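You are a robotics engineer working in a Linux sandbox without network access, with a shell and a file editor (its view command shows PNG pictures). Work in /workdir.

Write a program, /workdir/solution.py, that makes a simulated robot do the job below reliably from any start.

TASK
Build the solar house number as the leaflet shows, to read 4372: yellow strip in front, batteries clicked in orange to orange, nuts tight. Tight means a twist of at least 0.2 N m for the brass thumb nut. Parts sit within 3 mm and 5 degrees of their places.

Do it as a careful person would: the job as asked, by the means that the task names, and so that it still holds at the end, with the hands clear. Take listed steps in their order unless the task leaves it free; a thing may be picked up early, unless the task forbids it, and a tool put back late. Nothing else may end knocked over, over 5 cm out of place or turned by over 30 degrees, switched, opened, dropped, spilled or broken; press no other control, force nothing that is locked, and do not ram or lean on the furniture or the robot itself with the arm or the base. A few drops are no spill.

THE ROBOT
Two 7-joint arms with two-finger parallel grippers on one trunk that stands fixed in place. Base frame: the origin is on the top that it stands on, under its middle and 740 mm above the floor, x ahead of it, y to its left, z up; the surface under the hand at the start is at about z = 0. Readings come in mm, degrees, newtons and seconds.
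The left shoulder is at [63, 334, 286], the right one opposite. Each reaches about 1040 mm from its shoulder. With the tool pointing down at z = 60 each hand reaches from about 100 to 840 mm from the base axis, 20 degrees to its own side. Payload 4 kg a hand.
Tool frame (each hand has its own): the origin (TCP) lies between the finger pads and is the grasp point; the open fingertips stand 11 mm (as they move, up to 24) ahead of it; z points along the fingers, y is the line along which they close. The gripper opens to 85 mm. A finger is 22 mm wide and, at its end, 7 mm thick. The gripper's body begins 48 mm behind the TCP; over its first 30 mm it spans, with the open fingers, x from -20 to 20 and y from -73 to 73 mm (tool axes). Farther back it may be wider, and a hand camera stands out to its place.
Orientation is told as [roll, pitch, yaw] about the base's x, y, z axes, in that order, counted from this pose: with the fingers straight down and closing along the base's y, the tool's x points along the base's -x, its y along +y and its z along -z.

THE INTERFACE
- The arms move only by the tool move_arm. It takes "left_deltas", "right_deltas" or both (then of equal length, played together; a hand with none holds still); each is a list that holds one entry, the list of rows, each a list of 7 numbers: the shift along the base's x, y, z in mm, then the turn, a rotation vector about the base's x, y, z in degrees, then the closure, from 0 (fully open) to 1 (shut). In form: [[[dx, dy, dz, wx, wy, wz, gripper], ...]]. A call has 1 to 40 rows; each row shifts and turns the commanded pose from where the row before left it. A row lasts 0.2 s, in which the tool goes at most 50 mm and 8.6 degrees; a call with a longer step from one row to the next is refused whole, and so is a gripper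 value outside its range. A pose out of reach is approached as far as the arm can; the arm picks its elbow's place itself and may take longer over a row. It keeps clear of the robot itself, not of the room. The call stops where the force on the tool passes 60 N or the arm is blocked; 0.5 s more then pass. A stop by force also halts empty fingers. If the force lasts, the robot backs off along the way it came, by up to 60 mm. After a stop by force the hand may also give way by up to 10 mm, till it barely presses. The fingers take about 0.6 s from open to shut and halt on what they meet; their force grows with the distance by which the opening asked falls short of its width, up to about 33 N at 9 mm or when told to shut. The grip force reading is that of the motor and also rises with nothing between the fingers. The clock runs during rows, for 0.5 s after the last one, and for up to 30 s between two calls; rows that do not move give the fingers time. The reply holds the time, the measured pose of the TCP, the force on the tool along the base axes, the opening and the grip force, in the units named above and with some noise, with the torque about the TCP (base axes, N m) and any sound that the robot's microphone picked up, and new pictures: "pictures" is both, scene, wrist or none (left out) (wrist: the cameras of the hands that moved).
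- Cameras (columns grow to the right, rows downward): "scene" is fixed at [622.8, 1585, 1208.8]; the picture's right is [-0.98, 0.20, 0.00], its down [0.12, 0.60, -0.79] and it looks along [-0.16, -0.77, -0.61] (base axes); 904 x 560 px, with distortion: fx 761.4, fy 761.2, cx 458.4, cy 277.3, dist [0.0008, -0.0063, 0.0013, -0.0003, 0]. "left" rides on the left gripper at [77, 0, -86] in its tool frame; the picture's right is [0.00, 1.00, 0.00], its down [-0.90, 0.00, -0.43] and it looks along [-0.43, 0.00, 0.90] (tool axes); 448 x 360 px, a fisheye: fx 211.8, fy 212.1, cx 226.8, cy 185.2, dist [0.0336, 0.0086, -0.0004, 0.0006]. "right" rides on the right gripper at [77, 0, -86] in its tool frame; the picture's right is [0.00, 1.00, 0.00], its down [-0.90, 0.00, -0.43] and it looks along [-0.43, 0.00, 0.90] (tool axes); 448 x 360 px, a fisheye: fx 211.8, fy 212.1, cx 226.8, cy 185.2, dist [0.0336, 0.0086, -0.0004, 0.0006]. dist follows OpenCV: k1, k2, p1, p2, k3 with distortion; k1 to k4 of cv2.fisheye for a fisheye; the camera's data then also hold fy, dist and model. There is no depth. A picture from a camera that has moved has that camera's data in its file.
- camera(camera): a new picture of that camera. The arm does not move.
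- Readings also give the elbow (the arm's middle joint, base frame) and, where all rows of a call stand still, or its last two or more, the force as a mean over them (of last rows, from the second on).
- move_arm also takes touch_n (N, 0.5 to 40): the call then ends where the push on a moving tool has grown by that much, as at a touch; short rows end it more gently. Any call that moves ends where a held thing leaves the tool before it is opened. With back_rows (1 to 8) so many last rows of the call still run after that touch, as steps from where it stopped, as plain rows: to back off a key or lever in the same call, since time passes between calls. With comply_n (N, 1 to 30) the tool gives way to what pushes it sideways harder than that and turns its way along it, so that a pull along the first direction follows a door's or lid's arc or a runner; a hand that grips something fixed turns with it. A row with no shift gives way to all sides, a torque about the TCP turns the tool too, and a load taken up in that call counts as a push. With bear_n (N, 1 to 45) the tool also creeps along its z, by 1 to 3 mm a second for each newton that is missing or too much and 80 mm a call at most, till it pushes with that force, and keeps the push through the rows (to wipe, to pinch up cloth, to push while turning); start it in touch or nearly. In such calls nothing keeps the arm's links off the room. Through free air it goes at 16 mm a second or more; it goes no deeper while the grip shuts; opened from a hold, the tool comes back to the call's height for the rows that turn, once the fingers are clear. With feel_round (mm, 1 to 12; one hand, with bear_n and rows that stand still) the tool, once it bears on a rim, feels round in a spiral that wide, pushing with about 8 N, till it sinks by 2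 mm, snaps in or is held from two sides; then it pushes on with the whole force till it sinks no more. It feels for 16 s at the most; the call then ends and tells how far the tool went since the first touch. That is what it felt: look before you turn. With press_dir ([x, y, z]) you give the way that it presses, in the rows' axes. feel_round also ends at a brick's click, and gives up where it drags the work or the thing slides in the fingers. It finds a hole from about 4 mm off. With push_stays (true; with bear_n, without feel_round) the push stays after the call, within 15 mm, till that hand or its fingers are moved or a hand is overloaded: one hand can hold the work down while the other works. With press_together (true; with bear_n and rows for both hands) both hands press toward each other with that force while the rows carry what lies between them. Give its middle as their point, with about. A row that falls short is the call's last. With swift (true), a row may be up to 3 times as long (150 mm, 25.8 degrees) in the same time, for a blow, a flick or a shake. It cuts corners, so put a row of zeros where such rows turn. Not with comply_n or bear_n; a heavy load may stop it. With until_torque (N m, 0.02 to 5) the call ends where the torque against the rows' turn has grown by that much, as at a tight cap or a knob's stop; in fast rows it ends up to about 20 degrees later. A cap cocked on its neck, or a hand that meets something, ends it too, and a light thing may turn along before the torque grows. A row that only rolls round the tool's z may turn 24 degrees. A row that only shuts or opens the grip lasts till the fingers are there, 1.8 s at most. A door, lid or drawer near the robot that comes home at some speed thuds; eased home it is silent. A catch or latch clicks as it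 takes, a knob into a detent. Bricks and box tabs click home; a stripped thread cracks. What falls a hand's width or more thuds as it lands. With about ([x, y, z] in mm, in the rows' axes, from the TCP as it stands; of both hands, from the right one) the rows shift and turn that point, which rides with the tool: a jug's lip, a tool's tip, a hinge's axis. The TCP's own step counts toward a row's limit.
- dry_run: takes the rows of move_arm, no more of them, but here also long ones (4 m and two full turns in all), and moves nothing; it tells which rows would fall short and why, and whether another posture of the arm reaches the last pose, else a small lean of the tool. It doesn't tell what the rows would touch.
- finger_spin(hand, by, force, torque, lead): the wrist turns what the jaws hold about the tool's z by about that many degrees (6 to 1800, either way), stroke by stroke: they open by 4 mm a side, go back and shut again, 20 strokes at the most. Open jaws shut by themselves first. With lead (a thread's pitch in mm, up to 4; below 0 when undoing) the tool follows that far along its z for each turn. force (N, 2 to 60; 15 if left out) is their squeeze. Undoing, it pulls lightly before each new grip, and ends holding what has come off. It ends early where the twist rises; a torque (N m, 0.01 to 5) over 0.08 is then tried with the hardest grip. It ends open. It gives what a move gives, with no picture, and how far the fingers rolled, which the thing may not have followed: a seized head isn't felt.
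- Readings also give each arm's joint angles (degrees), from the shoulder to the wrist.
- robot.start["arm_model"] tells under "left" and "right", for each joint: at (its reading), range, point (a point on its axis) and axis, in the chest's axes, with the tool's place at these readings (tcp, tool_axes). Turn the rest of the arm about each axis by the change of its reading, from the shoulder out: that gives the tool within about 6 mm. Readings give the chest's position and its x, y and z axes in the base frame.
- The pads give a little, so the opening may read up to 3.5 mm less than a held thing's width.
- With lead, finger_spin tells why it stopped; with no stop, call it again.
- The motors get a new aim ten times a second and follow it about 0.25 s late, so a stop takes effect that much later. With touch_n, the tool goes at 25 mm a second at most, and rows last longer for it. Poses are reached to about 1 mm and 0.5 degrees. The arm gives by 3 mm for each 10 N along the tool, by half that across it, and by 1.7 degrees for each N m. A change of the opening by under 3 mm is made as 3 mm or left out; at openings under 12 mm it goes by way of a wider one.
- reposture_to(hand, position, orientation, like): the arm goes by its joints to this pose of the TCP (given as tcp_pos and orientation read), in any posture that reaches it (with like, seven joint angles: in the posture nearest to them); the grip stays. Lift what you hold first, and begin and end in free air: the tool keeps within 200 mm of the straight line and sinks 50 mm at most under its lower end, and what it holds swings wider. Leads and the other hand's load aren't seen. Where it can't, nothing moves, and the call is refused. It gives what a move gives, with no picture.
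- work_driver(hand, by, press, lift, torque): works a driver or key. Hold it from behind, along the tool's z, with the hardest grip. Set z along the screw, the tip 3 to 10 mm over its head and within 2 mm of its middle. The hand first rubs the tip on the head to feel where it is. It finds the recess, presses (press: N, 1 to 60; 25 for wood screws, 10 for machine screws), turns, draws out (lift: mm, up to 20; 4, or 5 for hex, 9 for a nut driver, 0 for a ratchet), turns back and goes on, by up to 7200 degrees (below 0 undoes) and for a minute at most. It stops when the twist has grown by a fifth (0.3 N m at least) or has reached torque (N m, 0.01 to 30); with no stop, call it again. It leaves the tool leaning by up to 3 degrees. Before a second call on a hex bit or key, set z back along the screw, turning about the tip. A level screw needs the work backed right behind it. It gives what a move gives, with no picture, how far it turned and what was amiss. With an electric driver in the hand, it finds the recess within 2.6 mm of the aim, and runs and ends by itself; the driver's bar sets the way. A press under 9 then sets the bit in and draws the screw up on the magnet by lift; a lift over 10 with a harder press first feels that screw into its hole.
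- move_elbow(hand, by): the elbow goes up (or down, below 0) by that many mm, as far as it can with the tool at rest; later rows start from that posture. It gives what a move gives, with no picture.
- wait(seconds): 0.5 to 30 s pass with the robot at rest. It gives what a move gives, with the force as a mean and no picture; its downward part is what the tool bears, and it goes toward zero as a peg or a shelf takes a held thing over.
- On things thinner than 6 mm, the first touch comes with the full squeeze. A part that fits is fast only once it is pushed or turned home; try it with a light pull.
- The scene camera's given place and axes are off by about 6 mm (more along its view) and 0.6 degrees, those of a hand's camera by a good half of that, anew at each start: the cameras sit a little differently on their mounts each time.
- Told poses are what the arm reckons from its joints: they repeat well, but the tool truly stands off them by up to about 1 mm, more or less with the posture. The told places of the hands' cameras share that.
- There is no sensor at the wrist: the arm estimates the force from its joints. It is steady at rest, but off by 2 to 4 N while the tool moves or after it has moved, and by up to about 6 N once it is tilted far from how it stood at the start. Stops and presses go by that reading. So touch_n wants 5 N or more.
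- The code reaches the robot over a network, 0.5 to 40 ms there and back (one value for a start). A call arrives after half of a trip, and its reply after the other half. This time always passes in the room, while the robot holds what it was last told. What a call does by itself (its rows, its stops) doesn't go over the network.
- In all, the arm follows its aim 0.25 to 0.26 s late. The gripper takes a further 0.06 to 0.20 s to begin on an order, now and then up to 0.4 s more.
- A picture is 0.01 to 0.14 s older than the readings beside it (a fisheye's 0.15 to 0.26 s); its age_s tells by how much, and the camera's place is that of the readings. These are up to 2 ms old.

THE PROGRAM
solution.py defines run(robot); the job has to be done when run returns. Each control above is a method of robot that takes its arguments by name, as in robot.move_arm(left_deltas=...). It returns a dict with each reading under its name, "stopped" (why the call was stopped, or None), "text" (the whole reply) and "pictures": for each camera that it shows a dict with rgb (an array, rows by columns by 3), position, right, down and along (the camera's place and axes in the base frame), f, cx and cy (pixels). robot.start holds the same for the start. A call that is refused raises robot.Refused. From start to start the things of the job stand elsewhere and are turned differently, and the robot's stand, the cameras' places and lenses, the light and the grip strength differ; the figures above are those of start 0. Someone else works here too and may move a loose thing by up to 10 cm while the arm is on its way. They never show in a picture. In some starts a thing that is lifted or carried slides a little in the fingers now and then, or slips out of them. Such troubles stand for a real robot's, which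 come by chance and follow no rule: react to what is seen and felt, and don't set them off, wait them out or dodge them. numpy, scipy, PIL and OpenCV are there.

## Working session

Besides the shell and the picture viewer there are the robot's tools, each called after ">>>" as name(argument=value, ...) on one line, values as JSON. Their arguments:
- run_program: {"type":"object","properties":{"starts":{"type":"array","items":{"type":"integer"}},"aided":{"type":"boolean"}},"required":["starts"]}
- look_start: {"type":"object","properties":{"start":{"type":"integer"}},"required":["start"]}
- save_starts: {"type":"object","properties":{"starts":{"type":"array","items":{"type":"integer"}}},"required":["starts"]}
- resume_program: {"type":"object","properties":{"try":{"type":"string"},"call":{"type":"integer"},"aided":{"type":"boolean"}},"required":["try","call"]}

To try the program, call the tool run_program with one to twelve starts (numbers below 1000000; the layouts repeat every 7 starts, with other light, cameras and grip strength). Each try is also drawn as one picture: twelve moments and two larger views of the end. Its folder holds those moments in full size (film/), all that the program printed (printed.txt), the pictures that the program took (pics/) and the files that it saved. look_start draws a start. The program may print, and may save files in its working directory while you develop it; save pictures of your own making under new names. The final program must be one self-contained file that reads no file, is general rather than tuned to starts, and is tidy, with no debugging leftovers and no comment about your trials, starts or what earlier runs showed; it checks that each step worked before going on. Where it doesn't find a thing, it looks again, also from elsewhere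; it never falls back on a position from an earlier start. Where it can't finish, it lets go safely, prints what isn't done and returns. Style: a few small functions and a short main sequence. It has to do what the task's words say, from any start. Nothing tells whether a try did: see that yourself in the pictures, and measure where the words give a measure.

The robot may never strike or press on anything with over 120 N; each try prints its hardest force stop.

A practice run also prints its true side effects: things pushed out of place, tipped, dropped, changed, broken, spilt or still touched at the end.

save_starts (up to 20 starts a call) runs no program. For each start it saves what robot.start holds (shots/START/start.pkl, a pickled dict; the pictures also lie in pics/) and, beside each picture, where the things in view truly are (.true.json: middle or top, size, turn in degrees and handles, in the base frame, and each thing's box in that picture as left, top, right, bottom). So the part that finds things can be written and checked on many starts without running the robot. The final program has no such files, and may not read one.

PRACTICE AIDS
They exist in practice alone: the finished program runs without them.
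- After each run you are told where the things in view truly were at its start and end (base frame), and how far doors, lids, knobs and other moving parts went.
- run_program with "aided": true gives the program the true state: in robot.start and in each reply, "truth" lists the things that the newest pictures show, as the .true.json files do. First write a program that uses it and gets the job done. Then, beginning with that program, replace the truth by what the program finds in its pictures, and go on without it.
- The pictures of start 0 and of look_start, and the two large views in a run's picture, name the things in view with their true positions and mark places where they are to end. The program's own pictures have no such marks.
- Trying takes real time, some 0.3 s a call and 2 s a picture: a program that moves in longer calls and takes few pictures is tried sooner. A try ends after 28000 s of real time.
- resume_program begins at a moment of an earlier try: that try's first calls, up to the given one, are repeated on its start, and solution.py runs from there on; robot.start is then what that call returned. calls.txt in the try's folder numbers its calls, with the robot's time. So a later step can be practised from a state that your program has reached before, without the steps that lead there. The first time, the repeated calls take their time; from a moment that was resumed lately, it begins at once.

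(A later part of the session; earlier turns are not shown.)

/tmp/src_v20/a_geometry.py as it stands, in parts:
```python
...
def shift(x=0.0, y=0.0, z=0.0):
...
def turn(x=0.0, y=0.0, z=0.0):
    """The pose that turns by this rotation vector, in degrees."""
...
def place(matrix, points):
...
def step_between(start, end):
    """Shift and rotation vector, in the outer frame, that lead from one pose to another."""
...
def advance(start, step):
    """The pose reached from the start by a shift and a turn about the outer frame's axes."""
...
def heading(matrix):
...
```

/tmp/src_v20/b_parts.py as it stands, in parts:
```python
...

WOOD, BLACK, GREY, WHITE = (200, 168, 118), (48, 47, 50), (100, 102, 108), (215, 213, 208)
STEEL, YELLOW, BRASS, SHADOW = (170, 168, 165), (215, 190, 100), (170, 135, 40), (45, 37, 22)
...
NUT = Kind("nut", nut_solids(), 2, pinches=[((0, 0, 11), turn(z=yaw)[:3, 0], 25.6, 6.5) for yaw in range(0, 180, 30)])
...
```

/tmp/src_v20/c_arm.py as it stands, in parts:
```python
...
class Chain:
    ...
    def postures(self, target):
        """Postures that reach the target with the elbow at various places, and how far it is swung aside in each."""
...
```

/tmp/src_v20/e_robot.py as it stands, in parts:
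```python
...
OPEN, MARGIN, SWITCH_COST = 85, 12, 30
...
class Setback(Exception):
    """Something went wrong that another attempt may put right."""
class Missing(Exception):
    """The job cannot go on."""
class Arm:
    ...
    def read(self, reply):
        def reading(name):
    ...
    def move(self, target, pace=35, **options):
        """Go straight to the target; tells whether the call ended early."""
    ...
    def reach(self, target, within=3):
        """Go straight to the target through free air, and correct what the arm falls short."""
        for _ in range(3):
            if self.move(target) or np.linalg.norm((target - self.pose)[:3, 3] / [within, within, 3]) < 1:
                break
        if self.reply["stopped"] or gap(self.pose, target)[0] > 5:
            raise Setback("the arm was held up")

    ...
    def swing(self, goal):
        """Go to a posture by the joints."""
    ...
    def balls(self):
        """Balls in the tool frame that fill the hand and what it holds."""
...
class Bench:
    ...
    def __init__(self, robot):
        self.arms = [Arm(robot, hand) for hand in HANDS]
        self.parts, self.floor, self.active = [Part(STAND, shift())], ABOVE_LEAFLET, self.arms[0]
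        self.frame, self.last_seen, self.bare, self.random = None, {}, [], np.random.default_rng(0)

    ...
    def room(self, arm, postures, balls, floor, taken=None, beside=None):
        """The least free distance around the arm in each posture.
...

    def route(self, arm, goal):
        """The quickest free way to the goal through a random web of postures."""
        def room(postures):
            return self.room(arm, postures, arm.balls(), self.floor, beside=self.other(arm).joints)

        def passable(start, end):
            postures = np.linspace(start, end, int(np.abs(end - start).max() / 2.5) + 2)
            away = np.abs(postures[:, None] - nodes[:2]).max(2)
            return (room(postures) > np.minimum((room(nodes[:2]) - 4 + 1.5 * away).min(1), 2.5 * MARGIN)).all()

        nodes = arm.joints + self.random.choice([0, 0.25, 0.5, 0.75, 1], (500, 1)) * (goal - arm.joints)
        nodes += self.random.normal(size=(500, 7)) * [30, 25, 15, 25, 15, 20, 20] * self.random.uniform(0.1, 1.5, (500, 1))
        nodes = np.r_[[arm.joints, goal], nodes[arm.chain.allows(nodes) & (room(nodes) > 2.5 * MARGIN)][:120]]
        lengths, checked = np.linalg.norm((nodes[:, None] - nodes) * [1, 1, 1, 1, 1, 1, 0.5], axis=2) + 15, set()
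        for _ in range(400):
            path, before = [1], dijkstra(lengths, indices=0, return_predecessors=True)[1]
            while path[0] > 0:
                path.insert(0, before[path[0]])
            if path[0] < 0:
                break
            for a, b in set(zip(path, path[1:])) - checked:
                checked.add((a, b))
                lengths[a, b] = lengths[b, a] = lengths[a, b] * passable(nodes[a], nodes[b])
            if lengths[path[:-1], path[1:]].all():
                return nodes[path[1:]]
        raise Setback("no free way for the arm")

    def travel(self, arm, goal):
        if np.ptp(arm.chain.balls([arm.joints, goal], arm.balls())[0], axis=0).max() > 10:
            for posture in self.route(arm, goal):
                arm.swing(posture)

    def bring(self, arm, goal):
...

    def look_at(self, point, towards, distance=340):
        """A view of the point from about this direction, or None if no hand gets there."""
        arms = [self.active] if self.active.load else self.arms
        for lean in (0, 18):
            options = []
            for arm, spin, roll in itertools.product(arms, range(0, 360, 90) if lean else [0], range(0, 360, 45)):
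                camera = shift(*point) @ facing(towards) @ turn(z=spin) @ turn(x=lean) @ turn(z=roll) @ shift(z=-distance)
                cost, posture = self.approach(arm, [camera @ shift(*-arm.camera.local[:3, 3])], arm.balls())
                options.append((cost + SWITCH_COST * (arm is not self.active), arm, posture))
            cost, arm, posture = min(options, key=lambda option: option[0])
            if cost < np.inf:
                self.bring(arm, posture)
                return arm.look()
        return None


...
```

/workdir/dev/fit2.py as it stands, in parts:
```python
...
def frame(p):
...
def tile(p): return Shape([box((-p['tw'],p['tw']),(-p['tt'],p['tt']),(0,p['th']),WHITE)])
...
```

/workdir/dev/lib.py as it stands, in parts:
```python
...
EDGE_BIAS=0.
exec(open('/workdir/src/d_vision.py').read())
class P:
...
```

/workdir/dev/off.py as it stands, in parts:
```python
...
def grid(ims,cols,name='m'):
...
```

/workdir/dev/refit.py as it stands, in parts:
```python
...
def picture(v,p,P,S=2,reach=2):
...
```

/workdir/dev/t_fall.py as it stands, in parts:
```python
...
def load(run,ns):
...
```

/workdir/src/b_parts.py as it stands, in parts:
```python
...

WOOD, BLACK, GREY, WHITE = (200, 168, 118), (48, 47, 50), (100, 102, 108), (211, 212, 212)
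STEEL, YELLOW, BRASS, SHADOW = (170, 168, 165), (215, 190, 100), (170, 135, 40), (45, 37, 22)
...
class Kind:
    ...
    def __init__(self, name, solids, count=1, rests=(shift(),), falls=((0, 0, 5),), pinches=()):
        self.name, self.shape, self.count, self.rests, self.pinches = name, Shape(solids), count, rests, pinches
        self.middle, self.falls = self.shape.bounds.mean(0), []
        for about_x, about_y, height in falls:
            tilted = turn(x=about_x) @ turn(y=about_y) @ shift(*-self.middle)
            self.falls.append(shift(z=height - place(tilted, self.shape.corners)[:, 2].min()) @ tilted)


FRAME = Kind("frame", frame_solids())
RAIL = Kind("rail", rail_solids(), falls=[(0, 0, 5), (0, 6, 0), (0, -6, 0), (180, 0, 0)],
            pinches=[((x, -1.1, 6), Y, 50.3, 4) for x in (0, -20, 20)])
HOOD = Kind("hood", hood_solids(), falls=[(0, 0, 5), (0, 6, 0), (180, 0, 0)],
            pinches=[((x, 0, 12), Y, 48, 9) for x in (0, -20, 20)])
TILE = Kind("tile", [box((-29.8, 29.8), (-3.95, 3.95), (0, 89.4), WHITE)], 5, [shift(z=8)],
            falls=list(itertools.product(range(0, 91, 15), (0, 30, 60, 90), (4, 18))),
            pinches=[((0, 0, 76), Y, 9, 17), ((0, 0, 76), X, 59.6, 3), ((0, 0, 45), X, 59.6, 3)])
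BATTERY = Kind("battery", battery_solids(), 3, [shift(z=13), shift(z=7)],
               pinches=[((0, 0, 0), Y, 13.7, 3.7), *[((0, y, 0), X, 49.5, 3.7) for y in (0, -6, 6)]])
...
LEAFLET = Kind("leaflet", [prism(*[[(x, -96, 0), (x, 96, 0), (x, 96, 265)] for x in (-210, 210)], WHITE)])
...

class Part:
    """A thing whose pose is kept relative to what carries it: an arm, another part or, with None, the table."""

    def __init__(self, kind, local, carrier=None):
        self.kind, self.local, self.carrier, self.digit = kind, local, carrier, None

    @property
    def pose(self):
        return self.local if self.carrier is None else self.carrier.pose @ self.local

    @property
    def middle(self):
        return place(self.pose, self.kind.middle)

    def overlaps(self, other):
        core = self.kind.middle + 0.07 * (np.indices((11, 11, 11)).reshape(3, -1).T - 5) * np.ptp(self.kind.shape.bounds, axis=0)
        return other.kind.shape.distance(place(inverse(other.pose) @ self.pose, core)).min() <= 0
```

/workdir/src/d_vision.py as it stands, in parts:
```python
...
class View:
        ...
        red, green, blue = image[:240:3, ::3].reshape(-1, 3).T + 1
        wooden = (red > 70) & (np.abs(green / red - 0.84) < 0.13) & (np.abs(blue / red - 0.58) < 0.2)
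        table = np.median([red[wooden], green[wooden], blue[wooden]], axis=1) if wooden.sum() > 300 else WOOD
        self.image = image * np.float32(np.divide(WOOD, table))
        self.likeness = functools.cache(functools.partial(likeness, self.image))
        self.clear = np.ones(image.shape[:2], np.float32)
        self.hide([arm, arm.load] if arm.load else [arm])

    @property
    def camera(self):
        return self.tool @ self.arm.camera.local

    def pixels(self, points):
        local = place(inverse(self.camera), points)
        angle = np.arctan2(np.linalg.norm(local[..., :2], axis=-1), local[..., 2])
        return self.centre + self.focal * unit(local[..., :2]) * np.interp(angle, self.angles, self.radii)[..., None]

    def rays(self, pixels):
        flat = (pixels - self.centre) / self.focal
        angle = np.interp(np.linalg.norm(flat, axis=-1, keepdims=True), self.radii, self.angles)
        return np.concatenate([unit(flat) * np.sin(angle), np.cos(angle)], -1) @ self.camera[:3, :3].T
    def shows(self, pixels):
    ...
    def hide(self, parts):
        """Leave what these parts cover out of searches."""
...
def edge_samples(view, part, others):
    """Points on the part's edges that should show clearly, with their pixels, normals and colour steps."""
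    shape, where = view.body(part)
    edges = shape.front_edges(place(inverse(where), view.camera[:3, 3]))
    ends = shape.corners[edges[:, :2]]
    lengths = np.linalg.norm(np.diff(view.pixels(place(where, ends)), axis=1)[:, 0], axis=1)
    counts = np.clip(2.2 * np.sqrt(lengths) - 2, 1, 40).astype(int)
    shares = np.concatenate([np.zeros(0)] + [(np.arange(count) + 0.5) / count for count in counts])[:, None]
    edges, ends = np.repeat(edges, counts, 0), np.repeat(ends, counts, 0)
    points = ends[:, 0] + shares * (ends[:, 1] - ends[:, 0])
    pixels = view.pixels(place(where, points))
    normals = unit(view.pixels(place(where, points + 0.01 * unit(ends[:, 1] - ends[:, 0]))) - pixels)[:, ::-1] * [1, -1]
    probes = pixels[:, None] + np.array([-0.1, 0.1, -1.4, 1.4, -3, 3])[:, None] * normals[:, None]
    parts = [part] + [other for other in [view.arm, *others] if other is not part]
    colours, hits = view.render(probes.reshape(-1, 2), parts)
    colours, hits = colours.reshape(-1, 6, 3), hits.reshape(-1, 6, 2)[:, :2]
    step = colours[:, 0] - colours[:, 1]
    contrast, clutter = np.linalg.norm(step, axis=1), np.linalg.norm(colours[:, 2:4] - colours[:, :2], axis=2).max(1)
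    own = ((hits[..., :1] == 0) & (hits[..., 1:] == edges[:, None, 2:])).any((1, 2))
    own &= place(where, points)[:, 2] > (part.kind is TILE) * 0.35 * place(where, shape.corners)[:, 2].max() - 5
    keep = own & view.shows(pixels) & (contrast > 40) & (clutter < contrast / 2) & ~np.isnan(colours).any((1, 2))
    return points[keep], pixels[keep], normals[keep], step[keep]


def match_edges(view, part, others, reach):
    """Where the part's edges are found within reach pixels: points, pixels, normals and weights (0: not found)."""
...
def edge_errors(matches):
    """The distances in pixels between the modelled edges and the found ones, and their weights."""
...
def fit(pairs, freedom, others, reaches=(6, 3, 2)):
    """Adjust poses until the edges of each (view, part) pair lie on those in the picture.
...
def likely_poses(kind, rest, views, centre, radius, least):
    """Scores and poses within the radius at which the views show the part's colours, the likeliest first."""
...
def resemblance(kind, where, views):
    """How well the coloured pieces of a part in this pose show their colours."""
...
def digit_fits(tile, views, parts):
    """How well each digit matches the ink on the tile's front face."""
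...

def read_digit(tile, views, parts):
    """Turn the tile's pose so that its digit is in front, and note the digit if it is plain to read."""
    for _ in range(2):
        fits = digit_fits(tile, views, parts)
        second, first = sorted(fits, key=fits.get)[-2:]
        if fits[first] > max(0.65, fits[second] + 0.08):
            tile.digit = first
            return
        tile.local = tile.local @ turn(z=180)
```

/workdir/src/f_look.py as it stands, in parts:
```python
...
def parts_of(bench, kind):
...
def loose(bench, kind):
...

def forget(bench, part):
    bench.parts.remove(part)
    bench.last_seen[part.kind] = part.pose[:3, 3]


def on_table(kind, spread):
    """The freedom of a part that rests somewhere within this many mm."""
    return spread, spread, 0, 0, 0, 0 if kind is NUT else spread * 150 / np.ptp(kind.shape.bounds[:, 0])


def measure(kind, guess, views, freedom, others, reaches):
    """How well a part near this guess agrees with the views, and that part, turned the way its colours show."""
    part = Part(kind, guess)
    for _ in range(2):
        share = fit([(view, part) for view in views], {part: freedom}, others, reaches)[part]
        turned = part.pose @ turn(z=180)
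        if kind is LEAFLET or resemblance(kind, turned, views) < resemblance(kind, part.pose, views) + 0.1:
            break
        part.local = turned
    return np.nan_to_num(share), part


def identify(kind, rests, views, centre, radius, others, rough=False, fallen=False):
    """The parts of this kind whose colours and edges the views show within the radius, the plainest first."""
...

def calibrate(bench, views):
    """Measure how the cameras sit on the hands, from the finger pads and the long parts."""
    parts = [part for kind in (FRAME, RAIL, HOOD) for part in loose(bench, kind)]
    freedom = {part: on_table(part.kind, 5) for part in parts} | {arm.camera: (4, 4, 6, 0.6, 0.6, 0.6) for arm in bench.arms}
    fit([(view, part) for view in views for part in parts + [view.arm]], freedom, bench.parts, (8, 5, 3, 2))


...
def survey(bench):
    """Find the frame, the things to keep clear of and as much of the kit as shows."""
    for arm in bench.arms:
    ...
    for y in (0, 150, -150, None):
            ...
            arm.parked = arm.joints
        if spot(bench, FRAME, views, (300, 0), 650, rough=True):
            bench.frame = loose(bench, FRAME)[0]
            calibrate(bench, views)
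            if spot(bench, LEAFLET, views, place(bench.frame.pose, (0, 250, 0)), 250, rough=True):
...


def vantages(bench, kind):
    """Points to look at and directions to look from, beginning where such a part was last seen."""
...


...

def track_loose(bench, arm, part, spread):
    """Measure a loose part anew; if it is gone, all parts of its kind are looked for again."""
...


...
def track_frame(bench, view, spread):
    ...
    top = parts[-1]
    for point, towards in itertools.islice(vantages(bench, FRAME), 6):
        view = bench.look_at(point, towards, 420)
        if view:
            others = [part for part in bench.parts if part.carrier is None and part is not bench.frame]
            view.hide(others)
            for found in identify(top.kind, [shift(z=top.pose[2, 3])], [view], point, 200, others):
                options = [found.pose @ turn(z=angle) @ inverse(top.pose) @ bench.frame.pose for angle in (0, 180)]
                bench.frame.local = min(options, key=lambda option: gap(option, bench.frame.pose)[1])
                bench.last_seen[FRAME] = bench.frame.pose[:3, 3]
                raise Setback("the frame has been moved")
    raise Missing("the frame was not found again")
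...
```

```bash
cd /workdir; cp -r src /tmp/src_v21; python3 - <<'E'
def sub(path, pairs):
    s=open(path).read()
    for a,b in pairs:
        assert s.count(a)==1,(path,a,s.count(a))
        s=s.replace(a,b)
    open(path,'w').write(s)
def between(path,a,b,new):
    s=open(path).read(); i=s.index(a); j=s.index(b,i) if b else len(s)
    open(path,'w').write(s[:i]+new+s[j:])
sub('src/b_parts.py',[("(211, 212, 212)","(215, 213, 208)"),
 ("falls=[(0, 0, 5), (0, 6, 0), (0, -6, 0), (180, 0, 0)],","falls=[(0, 0, 5), (0, 6, 0), (0, -6, 0)],"),
 ("falls=[(0, 0, 5), (0, 6, 0), (180, 0, 0)],","falls=[(0, 0, 5), (0, 6, 0)],"),
 ("        self.kind, self.local, self.carrier, self.digit = kind, local, carrier, None\n",
  "        self.kind, self.local, self.carrier, self.digit, self.fallen = kind, local, carrier, None, False\n"),
 ("""    def overlaps(self, other):""","""    @property
    def tilt(self):
        return np.degrees(np.arccos(np.clip(self.pose[2, 2], -1, 1)))

    def overlaps(self, other):"""),
 ("""

class Part:""","""
    def lowest(self, where):
        return place(where, self.shape.corners)[:, 2].min()


class Part:""") if False else ("""@ tilted)


FRAME""","""@ tilted)

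    def lowest(self, where):
        return place(where, self.shape.corners)[:, 2].min()


FRAME"""),
 ("shift(z=height - place(tilted, self.shape.corners)[:, 2].min()) @ tilted","shift(z=height - self.lowest(tilted)) @ tilted"),
])
sub('src/d_vision.py',[
("""    own &= place(where, points)[:, 2] > (part.kind is TILE) * 0.35 * place(where, shape.corners)[:, 2].max() - 5
    keep = own & view.shows(pixels) & (contrast > 40) & (clutter < contrast / 2) & ~np.isnan(colours).any((1, 2))
""","""    if part.kind is TILE:  # the rack may hide a tile's foot; its faint sides tell how it leans
        own &= place(where, points)[:, 2] > 0.7 * place(where, TILE.middle)[2] - 5
    least = 35 if part.kind is TILE and part.fallen else 40
    keep = own & view.shows(pixels) & (contrast > least) & (clutter < contrast / 2) & ~np.isnan(colours).any((1, 2))
""")])
between('src/d_vision.py','def read_digit',None,'''def read_digit(tile, views, parts):
    """If the tile's digit is plain to read, note it and turn the tile's pose so that it is in front and upright."""
    start, readings = tile.local, []
    for flip in (turn(), turn(z=180), turn(x=180), turn(y=180)):
        tile.local = start @ shift(*TILE.middle) @ flip @ shift(*-TILE.middle)
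        readings += [(fits + 0.05 * tile.local[2, 2], digit, tile.local) for digit, fits in digit_fits(tile, views, parts).items()]
    second, first = sorted(readings, key=lambda reading: reading[0])[-2:]
    tile.digit, tile.local = first[1:] if first[0] > max(0.7, second[0] + 0.08) else (None, start)
''')
between('src/f_look.py','def forget','def on_table','''def forget(bench, part):
    bench.parts.remove(part)
    bench.lost[part.kind] = part.middle


''')
between('src/f_look.py','def measure','def calibrate','''def measure(part, views, freedom, others, reaches):
    """Fit a guessed part to the views and turn it the way its colours show; returns how well it agrees."""
    for _ in range(2):
        share = fit([(view, part) for view in views], {part: freedom}, others, reaches)[part]
        turned = part.pose @ turn(z=180)
        if part.kind is LEAFLET or resemblance(part.kind, turned, views) < resemblance(part.kind, part.pose, views) + 0.1:
            break
        part.local = turned
    return np.nan_to_num(share)


def resting_parts(kind, rests, views, centre, radius, others, rough=False):
    """The resting parts of this kind whose colours and edges the views show within the radius, the plainest first."""
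    parts = [Part(kind, guess) for rest in rests for _, guess in likely_poses(kind, rest, views, centre, radius, 0.5 if rough else 1.25)]
    shares = {part: measure(part, views, on_table(kind, 8), others, (12, 8, 5) if rough else (6, 4, 2)) for part in parts}
    return [part for part in sorted(parts, key=shares.get, reverse=True) if shares[part] > 0.5]


def fallen_parts(kind, views, centre, radius, others):
    """As resting_parts, for parts that may lie in any way."""
    guesses, shares = [found for rest in [*kind.rests, *kind.falls] for found in likely_poses(kind, rest, views, centre, radius, 0.5)], {}
    for _, guess in sorted(guesses, key=lambda found: -found[0])[:18]:
        part = Part(kind, guess)
        part.fallen = True
        shares[part] = measure(part, views, (8, 8, 6, 8, 8, 12), others, (8, 6, 4, 3, 2)) - 0.04 * (part.tilt > 20)
        part.fallen = False
        if part.tilt < (2 if kind in (RAIL, HOOD) else 7):
            part.local = shift(*part.middle) @ turn(z=heading(part.pose)) @ shift(*-kind.middle)
    return [part for part in sorted(shares, key=shares.get, reverse=True) if shares[part] > 0.66]


def spot(bench, kind, views, centre, radius, rough=False, fallen=False):
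    """Bring up to date which loose parts of this kind lie within the radius; returns the new ones."""
    for part in loose(bench, kind):
        if np.abs(part.pose[:2, 3] - centre[:2]).max() < radius:
            if fit([(view, part) for view in views], {part: on_table(kind, 3)}, bench.parts)[part] < 0.5:
                forget(bench, part)
    for view in views:
        view.hide(bench.parts)
    known, found = len(bench.parts), fallen_parts(kind, views, centre, radius, bench.parts) if fallen else []
    for part in found + resting_parts(kind, kind.rests, views, centre, radius, bench.parts, rough):
        if len(parts_of(bench, kind)) < kind.count and not any(map(part.overlaps, parts_of(bench, kind))):
            bench.parts.append(part)
    for part in loose(bench, kind):
        if kind is TILE and not part.digit:
            read_digit(part, views, bench.parts)
    return bench.parts[known:]


''')
sub('src/f_look.py',[("""        if spot(bench, FRAME, views, (300, 0), 650, rough=True):
""","""        spot(bench, FRAME, views, (300, 0), 650, rough=True)
        if loose(bench, FRAME):
"""),
("""    for point, towards in itertools.islice(vantages(bench, FRAME), 6):
        view = bench.look_at(point, towards, 420)
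""","""    for point in search_points(bench, bench.frame.middle)[:6]:
        view = bench.look_at(point, Z, 420)
"""),
("identify(top.kind,","resting_parts(top.kind,"),
("""                bench.last_seen[FRAME] = bench.frame.pose[:3, 3]
""","")])
between('src/f_look.py','def vantages','def track_loose','''def search_points(bench, start):
    """Points on the table, beginning under the start."""
    points = place(bench.frame.pose, [(x, y, 0) for x in range(-500, 501, 250) for y in (-330, -110, 110)])
    return np.r_[[start * [1, 1, 0]], points[np.linalg.norm(points - start, axis=1).argsort()]]


def inspect(bench, kind, point):
    """Look at a point from four sides for parts of this kind, however they lie; returns the new ones."""
    sides = [(bench.frame.pose @ turn(z=angle))[:3, 0] for angle in (-90, 0, 90, 180)]
    views = [bench.look_at(point, Z + 0.7 * side) or bench.look_at(point, Z + 0.3 * side) for side in sides]
    views = [view for view in views if view]
    return spot(bench, kind, views, point, 200, fallen=True) if views else []


def find(bench, kind, digit):
    """The loose parts of this kind and digit, else tiles that lie on their digit; searches the table for them."""
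    unread = [part.middle for part in loose(bench, kind) if not part.digit] + [bench.frame.middle]
    for point in search_points(bench, bench.lost.get(kind, unread[0])):
        parts = loose(bench, kind)
        wanted = [part for part in parts if part.digit == digit] or [part for part in parts if not part.digit and part.tilt > 20]
        if wanted and kind not in bench.lost:
            return wanted
        for part in inspect(bench, kind, point):
            if np.linalg.norm((part.middle - point)[:2]) > 70 and not part.digit:
                forget(bench, part)
                inspect(bench, kind, part.middle * [1, 1, 0])
        bench.lost.pop(kind, None)
    raise Missing(f"no loose {kind.name} was found")


''')
sub('src/e_robot.py',[
("self.frame, self.last_seen, self.bare, self.random = None, {}, [], np.random.default_rng(0)",
 "self.frame, self.lost, self.bare, self.failed, self.random = None, {}, [], [], np.random.default_rng(0)"),
("distance=340","distance=320"),
("""            if self.move(target) or np.linalg.norm((target - self.pose)[:3, 3] / [within, within, 3]) < 1:
""","""            if self.move(target) or np.linalg.norm(step_between(self.pose, target) / [within, within, 3, 3, 3, 0.7 * within]) < 1:
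"""),
("""    def route(self, arm, goal):
        \"\"\"The quickest free way to the goal through a random web of postures.\"\"\"""","""    def route(self, arm, goal, clearance):
        \"\"\"The quickest way to the goal through a random web of postures that keeps this clearance; empty if none.\"\"\""""),
("np.minimum((room(nodes[:2]) - 4 + 1.5 * away).min(1), 2.5 * MARGIN)","np.minimum((room(nodes[:2]) - 4 + clearance / 20 * away).min(1), clearance)"),
("(room(nodes) > 2.5 * MARGIN)","(room(nodes) > clearance)"),
("""        raise Setback("no free way for the arm")

    def travel(self, arm, goal):
        if np.ptp(arm.chain.balls([arm.joints, goal], arm.balls())[0], axis=0).max() > 10:
            for posture in self.route(arm, goal):
                arm.swing(posture)
""","""        return []

    def travel(self, arm, goal):
        if np.ptp(arm.chain.balls([arm.joints, goal], arm.balls())[0], axis=0).max() > 10:
            way = next(filter(len, (self.route(arm, goal, clearance) for clearance in (30, 20, 12, 6))), None)
            if way is None:
                raise Setback("no free way for the arm")
            for posture in way:
                arm.swing(posture)
""")])
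E
cat > /tmp/v2.py <<'E'
import sys; sys.path.insert(0,'/workdir/dev'); from t_fall import *
class B: pass
for run,kind,where,ns,t in ALL:
    odd=(t['tilt']>5 and kind is not BATTERY) or np.linalg.norm(t['centre'][:2]-where)>8
    if kind.name not in sys.argv[2:] or (sys.argv[1]=='odd')!=odd: continue
    V,P=load(run,ns); b=B(); b.parts=P; b.lost={}; t0=time.time(); F=spot(b,kind,V,where,200,fallen=True)
    print(run[4:],ns[0],len(ns),t['name'][:10],t['centre'],t['yaw'],t['tilt'],'%.0fs'%(time.time()-t0),' | '.join('%s tilt %.0f %s'%((p.middle-t['centre']).round(),p.tilt,p.digit or '') for p in F), 'LOST' if b.lost else '',flush=True)
E
export OMP_NUM_THREADS=1 OPENBLAS_NUM_THREADS=1; (python3 /tmp/v2.py plain tile nut battery hood rail > /tmp/f1.txt 2>&1 &); python3 /tmp/v2.py odd tile nut battery hood rail;  while pgrep -f v2.py >/dev/null; do sleep 3; done; echo; cat /tmp/f1.txt
```

```text
start7 27 3 number two [585.0, 561.0, 17.0] -120.0 108 5s [-0. -0. -0.] tilt 107  | [ -39. -162.   35.] tilt 0 3 | [ 116. -109.   36.] tilt 0 7 | [  75. -178.   36.] tilt 0 4 
start7 38 4 solar ligh [148.0, 3.0, 13.0] -54.0 169 7s [ 1. -1. -1.] tilt 0  
start8 17 4 number fiv [443.0, 642.0, 53.0] -150.0 14 7s [-66. -28.  -0.] tilt 0 3 | [ 1. -3. -1.] tilt 10 5 
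start8 28 4 number sev [530.0, 586.0, 53.0] -150.0 14 7s [-87.  54.  -1.] tilt 12 5 | [-16. 106.  -0.] tilt 0 2 | [-153.   28.   -0.] tilt 0 3 | [-1. -1. -1.] tilt 13 7 
start9 34 4 brass thum [78.0, -210.0, 8.0] -93.0 0 5s [-0. -0. -1.] tilt 0  
start10 17 4 number thr [201.0, 614.0, 53.0] -107.0 0 8s [ 2. -1.  0.] tilt 0 3 | [115.  -1.   0.] tilt 0 4 
start10 29 4 number two [250.0, 757.0, 53.0] -105.0 14 7s [ 1. -1. -1.] tilt 13 2 | [ -46. -144.   -0.] tilt 0 3 | [  67. -145.   -0.] tilt 0 4 | [ 88. -69.   0.] tilt 0 7 
start10 47 4 solar ligh [147.0, 32.0, 13.0] 34.0 13 7s [1. 1. 0.] tilt 0  
start12 17 4 number sev [213.0, 691.0, 54.0] -61.0 39 7s [ 1.  1. -2.] tilt 39 7 | [ 11. -71.  -1.] tilt 0 4 
start12 23 4 number thr [178.0, 466.0, 40.0] 11.0 88 7s [ 0.  0. -1.] tilt 88 3 | [ 46. 154.  13.] tilt 0 4 
start12 29 4 number fiv [117.0, 602.0, 53.0] -61.0 14 7s [  61. -136.  -13.] tilt 87 3 | [96. 90.  0.] tilt 40 7 | [107.  18.  -0.] tilt 0 4 | [ 9.  5. -0.] tilt 0  
start12 35 4 brass thum [293.0, -175.0, 13.0] 98.0 90 5s  
start12 53 4 solar ligh [153.0, 101.0, 7.0] -13.0 22 6s [ -32. -114.    6.] tilt 0  | [ 1. -1. -0.] tilt 0  
start13 23 4 number fou [246.0, 556.0, 61.0] -81.0 33 8s [0. 0. 0.] tilt 32 4 | [ -76. -170.  -60.] tilt 92  | [-98. -13.  -8.] tilt 0 3 
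start13 44 4 solar ligh [81.0, 274.0, 7.0] 12.0 90 7s [ 0.  0. -0.] tilt 0  
start13 50 4 solar ligh [142.0, -114.0, 7.0] 52.0 134 5s [ 1.  1. -0.] tilt 0  
start4 28 3 number two [166.0, 377.0, 62.0] -70.0 27 5s [ 1.  0. -1.] tilt 27  
start1 64 2 brass thum [221.0, -2.0, 8.0] 108.0 180 2s [-1. -3. -3.] tilt 19  

start7 11 3 number fou [660.0, 383.0, 53.0] -122.0 0 6s [ 1. -0. -1.] tilt 0 4 
start7 16 4 number thr [545.0, 401.0, 53.0] -119.0 0 7s [ 1. -1. -0.] tilt 0 3 | [115. -18.  -0.] tilt 0 4 
start7 22 3 number sev [700.0, 452.0, 53.0] -120.0 0 6s [-154.  -52.   -0.] tilt 0  | [-39. -70.  -1.] tilt 0 4 | [ 2. -1. -0.] tilt 0 7 
start7 32 4 brass thum [50.0, 100.0, 8.0] -98.0 0 3s [ 1.  0. -0.] tilt 0  
start7 44 4 solar ligh [132.0, -9.0, 13.0] 125.0 24 7s [-1.  0. -0.] tilt 0  | [17. 11. -0.] tilt 0  
start7 50 4 solar pane [187.0, -132.0, 12.0] -127.0 0 2s [ 0. -0. -1.] tilt 0  
start8 11 4 number thr [378.0, 615.0, 53.0] -152.0 0 7s [-0. -2. -0.] tilt 0 3 
start8 23 3 number two [515.0, 694.0, 53.0] -149.0 0 6s [-0. -1. -0.] tilt 0 2 | [-138.  -80.   -0.] tilt 0 3 | [-72. -54.  -1.] tilt 12 5 
start9 11 4 number sev [337.0, 451.0, 53.0] -91.0 0 7s [ 1. -1. -0.] tilt 0  
start9 17 3 number thr [226.0, 335.0, 53.0] -91.0 0 6s [110. 115.   2.] tilt 0 7 | [ 1.  0. -0.] tilt 0 3 
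start9 22 4 number two [228.0, 499.0, 53.0] -91.0 0 7s [  -2. -164.   -0.] tilt 0  | [ 1. -1. -0.] tilt 0 2 | [113. -49.  -0.] tilt 0 7 
start9 28 4 number fiv [228.0, 414.0, 53.0] -91.0 0 8s [ 1. 84. -0.] tilt 0 2 | [ 2.  0. -0.] tilt 0 5 | [114.  37.   0.] tilt 7 7 | [ -0. -79.  -0.] tilt 0 3 
start9 46 2 solar pane [281.0, -303.0, 12.0] -94.0 0 2s [ 1. -0. -1.] tilt 0  
start10 11 4 number fou [315.0, 613.0, 53.0] -104.0 0 8s [ 2. -0. -0.] tilt 0 4 
start10 23 4 number sev [335.0, 689.0, 53.0] -107.0 0 7s [-18. -77.   0.] tilt 0 4 | [ 1. -0.  0.] tilt 0 7 | [-132.  -76.   -0.] tilt 0 3 
start10 35 4 brass thum [140.0, -103.0, 8.0] -124.0 0 4s [-0. -0.  1.] tilt 0  
start10 41 4 brass thum [223.0, -184.0, 8.0] -71.0 0 4s [ 0. -0.  1.] tilt 0  | [-83.  81.   0.] tilt 0  
start11 11 4 number fou [343.0, 303.0, 53.0] -63.0 0 7s [-154.   60.   -0.] tilt 0  | [-125.    4.   15.] tilt 90  | [-36.  76.  -0.] tilt 0  | [-0.  0. -0.] tilt 0 4 
start11 17 4 number thr [263.0, 217.0, 53.0] -64.0 0 9s [ 1.  1. -0.] tilt 0 3 | [-37.  78.  -0.] tilt 0 5 | [-76. 146.   0.] tilt 0  | [ 44. 162.  -0.] tilt 0 7 | [82. 88. -0.] tilt 0 4 
start11 23 4 brass thum [207.0, -479.0, 8.0] -72.0 0 4s [ 0.  0. -2.] tilt 0  
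start12 11 4 number fou [224.0, 620.0, 53.0] -60.0 0 8s [-0. -0. -0.] tilt 0 4 
start12 41 4 brass thum [174.0, -102.0, 8.0] -107.0 0 4s [-0.  0. -0.] tilt 0  | [118. -72.   6.] tilt 90  
start12 47 4 solar ligh [121.0, -12.0, 13.0] -15.0 0 7s [ 0. -0. -0.] tilt 0  
start12 59 4 solar pane [319.0, -108.0, 12.0] -84.0 0 2s [-0. -1. -1.] tilt 0  
start13 11 4 number thr [148.0, 543.0, 53.0] -89.0 0 9s [ 1.  1. -0.] tilt 0 3 
start13 17 4 number sev [256.0, 668.0, 53.0] -88.0 0 8s [ 1. -0. -0.] tilt 0 7 | [-108. -125.   -0.] tilt 0 3 
start13 29 4 number fiv [146.0, 621.0, 53.0] -90.0 0 7s [ 1.  1. -0.] tilt 0 5 | [101. -65.   8.] tilt 32 4 | [111.  47.  -0.] tilt 0 7 | [  2. -78.  -1.] tilt 0 3 
start13 38 4 brass thum [259.0, -87.0, 8.0] -84.0 0 5s [ 1. -0. -0.] tilt 0  | [-108.  -42.   -0.] tilt 0  
start13 56 3 solar pane [378.0, -105.0, 12.0] -76.0 0 2s [ 1.  0. -0.] tilt 0  
```

```bash
cd /workdir; export OMP_NUM_THREADS=1 OPENBLAS_NUM_THREADS=1; cat > /tmp/v1.py <<'E'
import sys; sys.path.insert(0,'/workdir/dev'); from t_fall import *
ims=[]
for run,kind,where,ns,t in ALL:
    if kind is NUT and (t['tilt']>5 or ns[0] in (34,41)):
        V,P=load(run,ns); print(run,ns,t['tilt']); res=[]
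        for k,rest in enumerate([shift()]+NUT.falls[1:]):
            best=(-1,)
            for yaw in range(0,360,45) if k in (1,2) else [0]:
                p=Part(NUT,shift(*t['centre'][:2])@turn(z=yaw)@rest); s=np.nan_to_num(fit([(v,p) for v in V],{p:(4,4,.5,1,1,25*(k in (1,2)))},P,(5,3,2))[p])
                e,w=edge_errors([(v,p,match_edges(v,p,P,2)) for v in V]); q=((w>0)*np.exp(-.5*(e/.45)**2)).mean()
                if q>best[0]: best=(q,s,len(e),p,(p.middle-t['centre']).round(1))
            print('   ',k,'q %.2f share %.2f n %d'%best[:3],best[4]); res.append(best)
        p=max(res,key=lambda r:r[0])[3]
        for v in (V+V+V)[:4]:
            u=v.pixels(np.array(t['centre'],float)); im=picture(v,p,P,8); im=cv2.getRectSubPix(im,(280,280),tuple(map(float,u*8))); ims.append(cv2.resize(im,(170,170),interpolation=cv2.INTER_AREA))
grid(ims,8)
E
python3 /tmp/v1.py
```

```text
022_start9 [34, 35, 36, 37] 0
    0 q 0.64 share 0.89 n 192 [-0.2 -0.  -0.4]
    1 q 0.39 share 0.64 n 187 [-4.5  3.7  2.8]
    2 q 0.27 share 0.42 n 170 [-0.5  4.   4.3]
    3 q 0.33 share 0.65 n 227 [ 0.2 -0.2  0.5]
022_start10 [41, 42, 43, 44] 0
    0 q 0.67 share 0.94 n 188 [ 0.4 -0.3  0.5]
    1 q 0.36 share 0.59 n 172 [-4.5 -0.5  3.7]
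    2 q 0.28 share 0.46 n 202 [-2.9 -1.3  4.3]
    3 q 0.36 share 0.71 n 225 [0.4 0.  0.7]
022_start12 [35, 36, 37, 38] 90
    0 q 0.22 share 0.42 n 115 [ 1.3 -1.5 -5.1]
    1 q 0.34 share 0.56 n 85 [ 0.4  2.7 -1.1]
    2 q 0.62 share 0.68 n 113 [-0.4  0.2  0.3]
    3 q 0.21 share 0.36 n 127 [ 2.  -3.  -4.3]
022_start12 [41, 42, 43, 44] 0
    0 q 0.66 share 0.95 n 188 [-0.1 -0.  -0. ]
    1 q 0.32 share 0.61 n 175 [-4.   3.1  3.1]
    2 q 0.30 share 0.44 n 166 [0.3 4.5 4.2]
    3 q 0.37 share 0.74 n 219 [-0.8  0.2  0.1]
020_start1 [64, 65] 180
    0 q 0.62 share 0.91 n 88 [-0.4 -1.5 -0.4]
    1 q 0.44 share 0.60 n 97 [-0.9 -6.1  3.5]
    2 q 0.37 share 0.45 n 69 [-3.2 -4.8  5.1]
    3 q 0.81 share 0.93 n 89 [-0.1 -1.4 -0.1]
```

View /workdir/v/m.png

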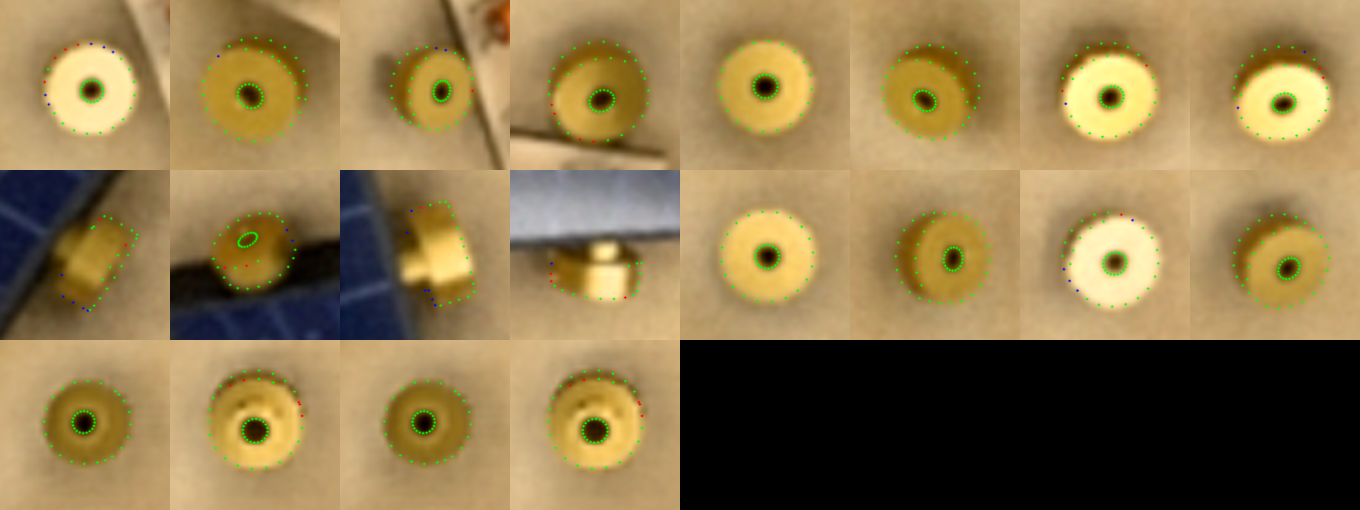

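```bash
cd /workdir; cat > dev/ed.py <<'E'
def sub(path, pairs):
    s=open(path).read()
    for a,b in pairs:
        assert s.count(a)==1,(path,a,s.count(a))
        s=s.replace(a,b)
    open(path,'w').write(s)
def between(path,a,b,new):
    s=open(path).read(); i=s.index(a); j=s.index(b,i) if b else len(s)
    open(path,'w').write(s[:i]+new+s[j:])
E
python3 - <<'E'
import sys; sys.path.insert(0,'dev'); from ed import *
between('src/f_look.py','def fallen_parts','def spot','''def fallen_parts(kind, views, centre, radius, others):
    """As resting_parts, for parts that may lie in any way."""
    guesses = [found for rest in [*kind.rests, *kind.falls] for found in likely_poses(kind, rest, views, centre, radius, 0.5)]
    spins, freedom = (range(0, 360, 60), (6, 6, 1.5, 2, 2, 25)) if kind is NUT else ([0], (8, 8, 6, 8, 8, 12))
    shares = {}
    for (_, guess), spin in itertools.product(sorted(guesses, key=lambda found: -found[0])[:18], spins):
        part = Part(kind, advance(guess, np.r_[np.zeros(5), spin]))
        if not (spin and abs(guess[2, 2]) > 0.99):
            part.fallen = True
            shares[part] = measure(part, views, freedom, others, (8, 6, 4, 3, 2, 1.3)) * (-4 < kind.lowest(part.pose) < 28)
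            part.fallen = False
        if part.tilt < (2 if kind in (RAIL, HOOD) else 7):
            part.local = shift(*part.middle) @ turn(z=heading(part.pose)) @ shift(*-kind.middle)
    for p in shares: p.share=shares[p]
    return [part for part in sorted(shares, key=shares.get, reverse=True) if shares[part] > 0.5]


''')
E
sed -i "s/'%s tilt %.0f %s'%((p.middle-t\['centre'\]).round(),p.tilt,p.digit or '')/'%s tilt %.0f %s a%.2f'%((p.middle-t['centre']).round(),p.tilt,p.digit or '',getattr(p,'share',0))/" /tmp/v2.py; sed -i "s/print(run\[4:\],ns\[0\],len(ns),t\['name'\]\[:10\],t\['centre'\],t\['yaw'\],/print(run[9:],ns[0],t['name'][7:10],/" /tmp/v2.py; cp /tmp/v2.py dev/t_fall2.py
export OMP_NUM_THREADS=1 OPENBLAS_NUM_THREADS=1; (python3 /tmp/v2.py plain tile nut battery hood rail > /tmp/f1.txt 2>&1 &); python3 /tmp/v2.py odd tile nut battery hood rail | sed 's/  */ /g; s/\. / /g; s/tilt /t/g';  while pgrep -f v2.py >/dev/null; do sleep 3; done; echo; cat /tmp/f1.txt | sed 's/  */ /g; s/\. / /g; s/tilt /t/g'
```

```text
7 27 two 108 6s [-0 -0 -0.] t73 a0.79 | [ -39 -162 35.] t0 3 a0.65 | [ 116 -109 36.] t0 7 a0.00 | [ 75 -178 36.] t0 4 a0.00 
7 38 igh 169 7s [ 1 -1 -1.] t0 a0.79 
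8 17 fiv 14 6s [-66 -28 -0.] t0 3 a0.82 | [ 0 -2 -1.] t12 5 a0.79 
8 28 sev 14 8s [-87 54 -1.] t12 5 a0.87 | [-153 28 -0.] t0 3 a0.78 | [-16 107 -0.] t0 a0.74 | [-1 -1 -1.] t13 7 a0.68 
9 34 hum 0 15s [-0 0 -1.] t0 a0.84 
10 17 thr 0 8s [ 3 -1 0.] t0 3 a0.62 | [115 -1 0.] t0 4 a0.57 
10 29 two 14 7s [ 1 -1 -1.] t12 2 a0.82 | [ -46 -144 -0.] t0 3 a0.81 | [ 67 -145 -0.] t0 4 a0.78 | [ 88 -69 0.] t0 7 a0.71 
10 47 igh 13 7s [1 1 0.] t0 a0.81 
12 17 sev 39 7s [ 0 0 -1.] t39 7 a0.81 | [ 11 -71 -1.] t0 4 a0.66 
12 23 thr 88 7s [ 0 -0 -0.] t88 3 a0.95 | [ 36 226 13.] t41 7 a0.63 | [ 46 154 13.] t0 4 a0.00 
12 29 fiv 14 7s [ 61 -136 -13.] t87 3 a0.89 | [96 90 0.] t40 7 a0.78 | [107 18 -0.] t0 4 a0.00 | [ 9 5 -0.] t0 a0.00 
12 35 hum 90 11s [-1 0 0.] t90 a0.54 
12 53 igh 22 7s [ -32 -114 6.] t0 a0.88 | [ 1 -0 -0.] t0 a0.58 
13 23 fou 33 7s [0 0 0.] t32 4 a0.92 | [-98 -13 -8.] t0 3 a0.69 | [ 12 112 -8.] t0 7 a0.63 
13 44 igh 90 7s [ 0 0 -0.] t0 a0.92 
13 50 igh 134 5s [ 1 1 -0.] t0 a0.84 
4 28 two 27 5s [ 1 0 -2.] t27 a0.96 
1 64 hum 180 4s [ 0 -1 -1.] t179 a0.95 

7 11 fou 0 7s [ 1 -0 -1.] t0 4 a0.84 
7 16 thr 0 7s [ 2 -2 -0.] t0 3 a0.79 | [115 -18 -0.] t0 4 a0.65 
7 22 sev 0 5s [ 2 -1 -0.] t0 7 a0.80 | [-154 -52 -0.] t0 a0.80 | [-40 -69 -1.] t0 4 a0.77 
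7 32 hum 0 11s [ 1 0 -0.] t0 a0.86 
7 44 igh 24 9s [-1 0 -0.] t0 a0.78 | [17 11 -0.] t0 a0.76 
7 50 ane 0 2s [ 0 -0 -1.] t0 a0.98 
8 11 thr 0 7s [-0 -2 -0.] t0 3 a0.83 
8 23 two 0 6s [-0 -2 -0.] t0 2 a0.89 | [-138 -81 -0.] t0 3 a0.83 | [-70 -56 -1.] t8 5 a0.72 
9 11 sev 0 7s [ 1 -1 -0.] t0 a0.72 
9 17 thr 0 5s [110 116 2.] t0 7 a0.77 | [147 151 -9.] t70 a0.58 
9 22 two 0 7s [ -1 -164 -0.] t0 a0.86 | [ 2 -1 -0.] t0 2 a0.71 | [113 -48 -0.] t0 7 a0.69 
9 28 fiv 0 5s [ -0 -79 -0.] t0 3 a0.77 | [ 3 0 -0.] t0 5 a0.76 | [115 37 0.] t8 7 a0.76 | [ 1 85 -0.] t0 2 a0.72 
9 46 ane 0 1s [ 1 -0 -1.] t0 a0.95 
10 11 fou 0 6s [ 2 -0 -0.] t0 4 a0.70 
10 23 sev 0 6s [ 1 -0 0.] t0 7 a0.81 | [-18 -77 0.] t0 4 a0.75 | [-133 -75 -0.] t0 3 a0.74 
10 35 hum 0 12s [-0 -0 1.] t0 a0.86 
10 41 hum 0 13s [-83 81 0.] t0 a0.86 | [ 0 -0 1.] t0 a0.86 
11 11 fou 0 5s [-153 60 -0.] t0 a0.74 | [-118 -9 0.] t0 a0.68 | [2 1 0.] t0 a0.62 | [-36 76 -0.] t0 7 a0.61 
11 17 thr 0 5s [-37 78 -0.] t0 5 a0.74 | [ 1 1 -0.] t0 3 a0.74 | [-74 146 0.] t0 a0.70 | [ 42 161 -0.] t0 7 a0.69 | [82 88 -0.] t0 4 a0.61 
11 23 hum 0 6s [ 0 0 -1.] t0 a0.80 
12 11 fou 0 5s [-0 -0 -0.] t0 4 a0.72 
12 41 hum 0 6s [-0 0 0.] t0 a0.90 | [118 -72 6.] t90 a0.58 
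12 47 igh 0 5s [ 1 -0 -0.] t0 a0.91 
12 59 ane 0 1s [-0 -0 -1.] t0 a0.94 
13 11 thr 0 5s [ 1 1 -0.] t0 3 a0.85 
13 17 sev 0 6s [-108 -125 -0.] t0 3 a0.83 | [ 1 -0 -0.] t0 7 a0.78 
13 29 fiv 0 6s [101 -65 8.] t32 4 a0.86 | [ 1 1 -0.] t0 5 a0.83 | [111 47 -0.] t0 7 a0.79 | [ 2 -78 -1.] t0 3 a0.76 
13 38 hum 0 6s [-108 -42 -0.] t0 a0.92 | [ 1 -0 -0.] t0 a0.90 
13 56 ane 0 2s [ 1 0 -0.] t0 a0.98 
```

```bash
cd /workdir; grep -n "p.share" src/f_look.py; sed -n '/^def measure/,/^def calibrate/p' src/f_look.py
```

```text
54:    for p in shares: p.share=shares[p]
def measure(part, views, freedom, others, reaches):
    """Fit a guessed part to the views and turn it the way its colours show; returns how well it agrees."""
    for _ in range(2):
        share = fit([(view, part) for view in views], {part: freedom}, others, reaches)[part]
        turned = part.pose @ turn(z=180)
        if part.kind is LEAFLET or resemblance(part.kind, turned, views) < resemblance(part.kind, part.pose, views) + 0.1:
            break
        part.local = turned
    return np.nan_to_num(share)


def resting_parts(kind, rests, views, centre, radius, others, rough=False):
    """The resting parts of this kind whose colours and edges the views show within the radius, the plainest first."""
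    parts = [Part(kind, guess) for rest in rests for _, guess in likely_poses(kind, rest, views, centre, radius, 0.5 if rough else 1.25)]
    shares = {part: measure(part, views, on_table(kind, 8), others, (12, 8, 5) if rough else (6, 4, 2)) for part in parts}
    return [part for part in sorted(parts, key=shares.get, reverse=True) if shares[part] > 0.5]


def fallen_parts(kind, views, centre, radius, others):
    """As resting_parts, for parts that may lie in any way."""
    guesses = [found for rest in [*kind.rests, *kind.falls] for found in likely_poses(kind, rest, views, centre, radius, 0.5)]
    spins, freedom = (range(0, 360, 60), (6, 6, 1.5, 2, 2, 25)) if kind is NUT else ([0], (8, 8, 6, 8, 8, 12))
    shares = {}
    for (_, guess), spin in itertools.product(sorted(guesses, key=lambda found: -found[0])[:18], spins):
        part = Part(kind, advance(guess, np.r_[np.zeros(5), spin]))
        if not (spin and abs(guess[2, 2]) > 0.99):
            part.fallen = True
            shares[part] = measure(part, views, freedom, others, (8, 6, 4, 3, 2, 1.3)) * (-4 < kind.lowest(part.pose) < 28)
            part.fallen = False
        if part.tilt < (2 if kind in (RAIL, HOOD) else 7):
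            part.local = shift(*part.middle) @ turn(z=heading(part.pose)) @ shift(*-kind.middle)
    for p in shares: p.share=shares[p]
    return [part for part in sorted(shares, key=shares.get, reverse=True) if shares[part] > 0.5]


def spot(bench, kind, views, centre, radius, rough=False, fallen=False):
    """Bring up to date which loose parts of this kind lie within the radius; returns the new ones."""
    for part in loose(bench, kind):
        if np.abs(part.pose[:2, 3] - centre[:2]).max() < radius:
            if fit([(view, part) for view in views], {part: on_table(kind, 3)}, bench.parts)[part] < 0.5:
                forget(bench, part)
    for view in views:
        view.hide(bench.parts)
    known, found = len(bench.parts), fallen_parts(kind, views, centre, radius, bench.parts) if fallen else []
    for part in found + resting_parts(kind, kind.rests, views, centre, radius, bench.parts, rough):
        if len(parts_of(bench, kind)) < kind.count and not any(map(part.overlaps, parts_of(bench, kind))):
            bench.parts.append(part)
    for part in loose(bench, kind):
        if kind is TILE and not part.digit:
            read_digit(part, views, bench.parts)
    return bench.parts[known:]


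def calibrate(bench, views):
```

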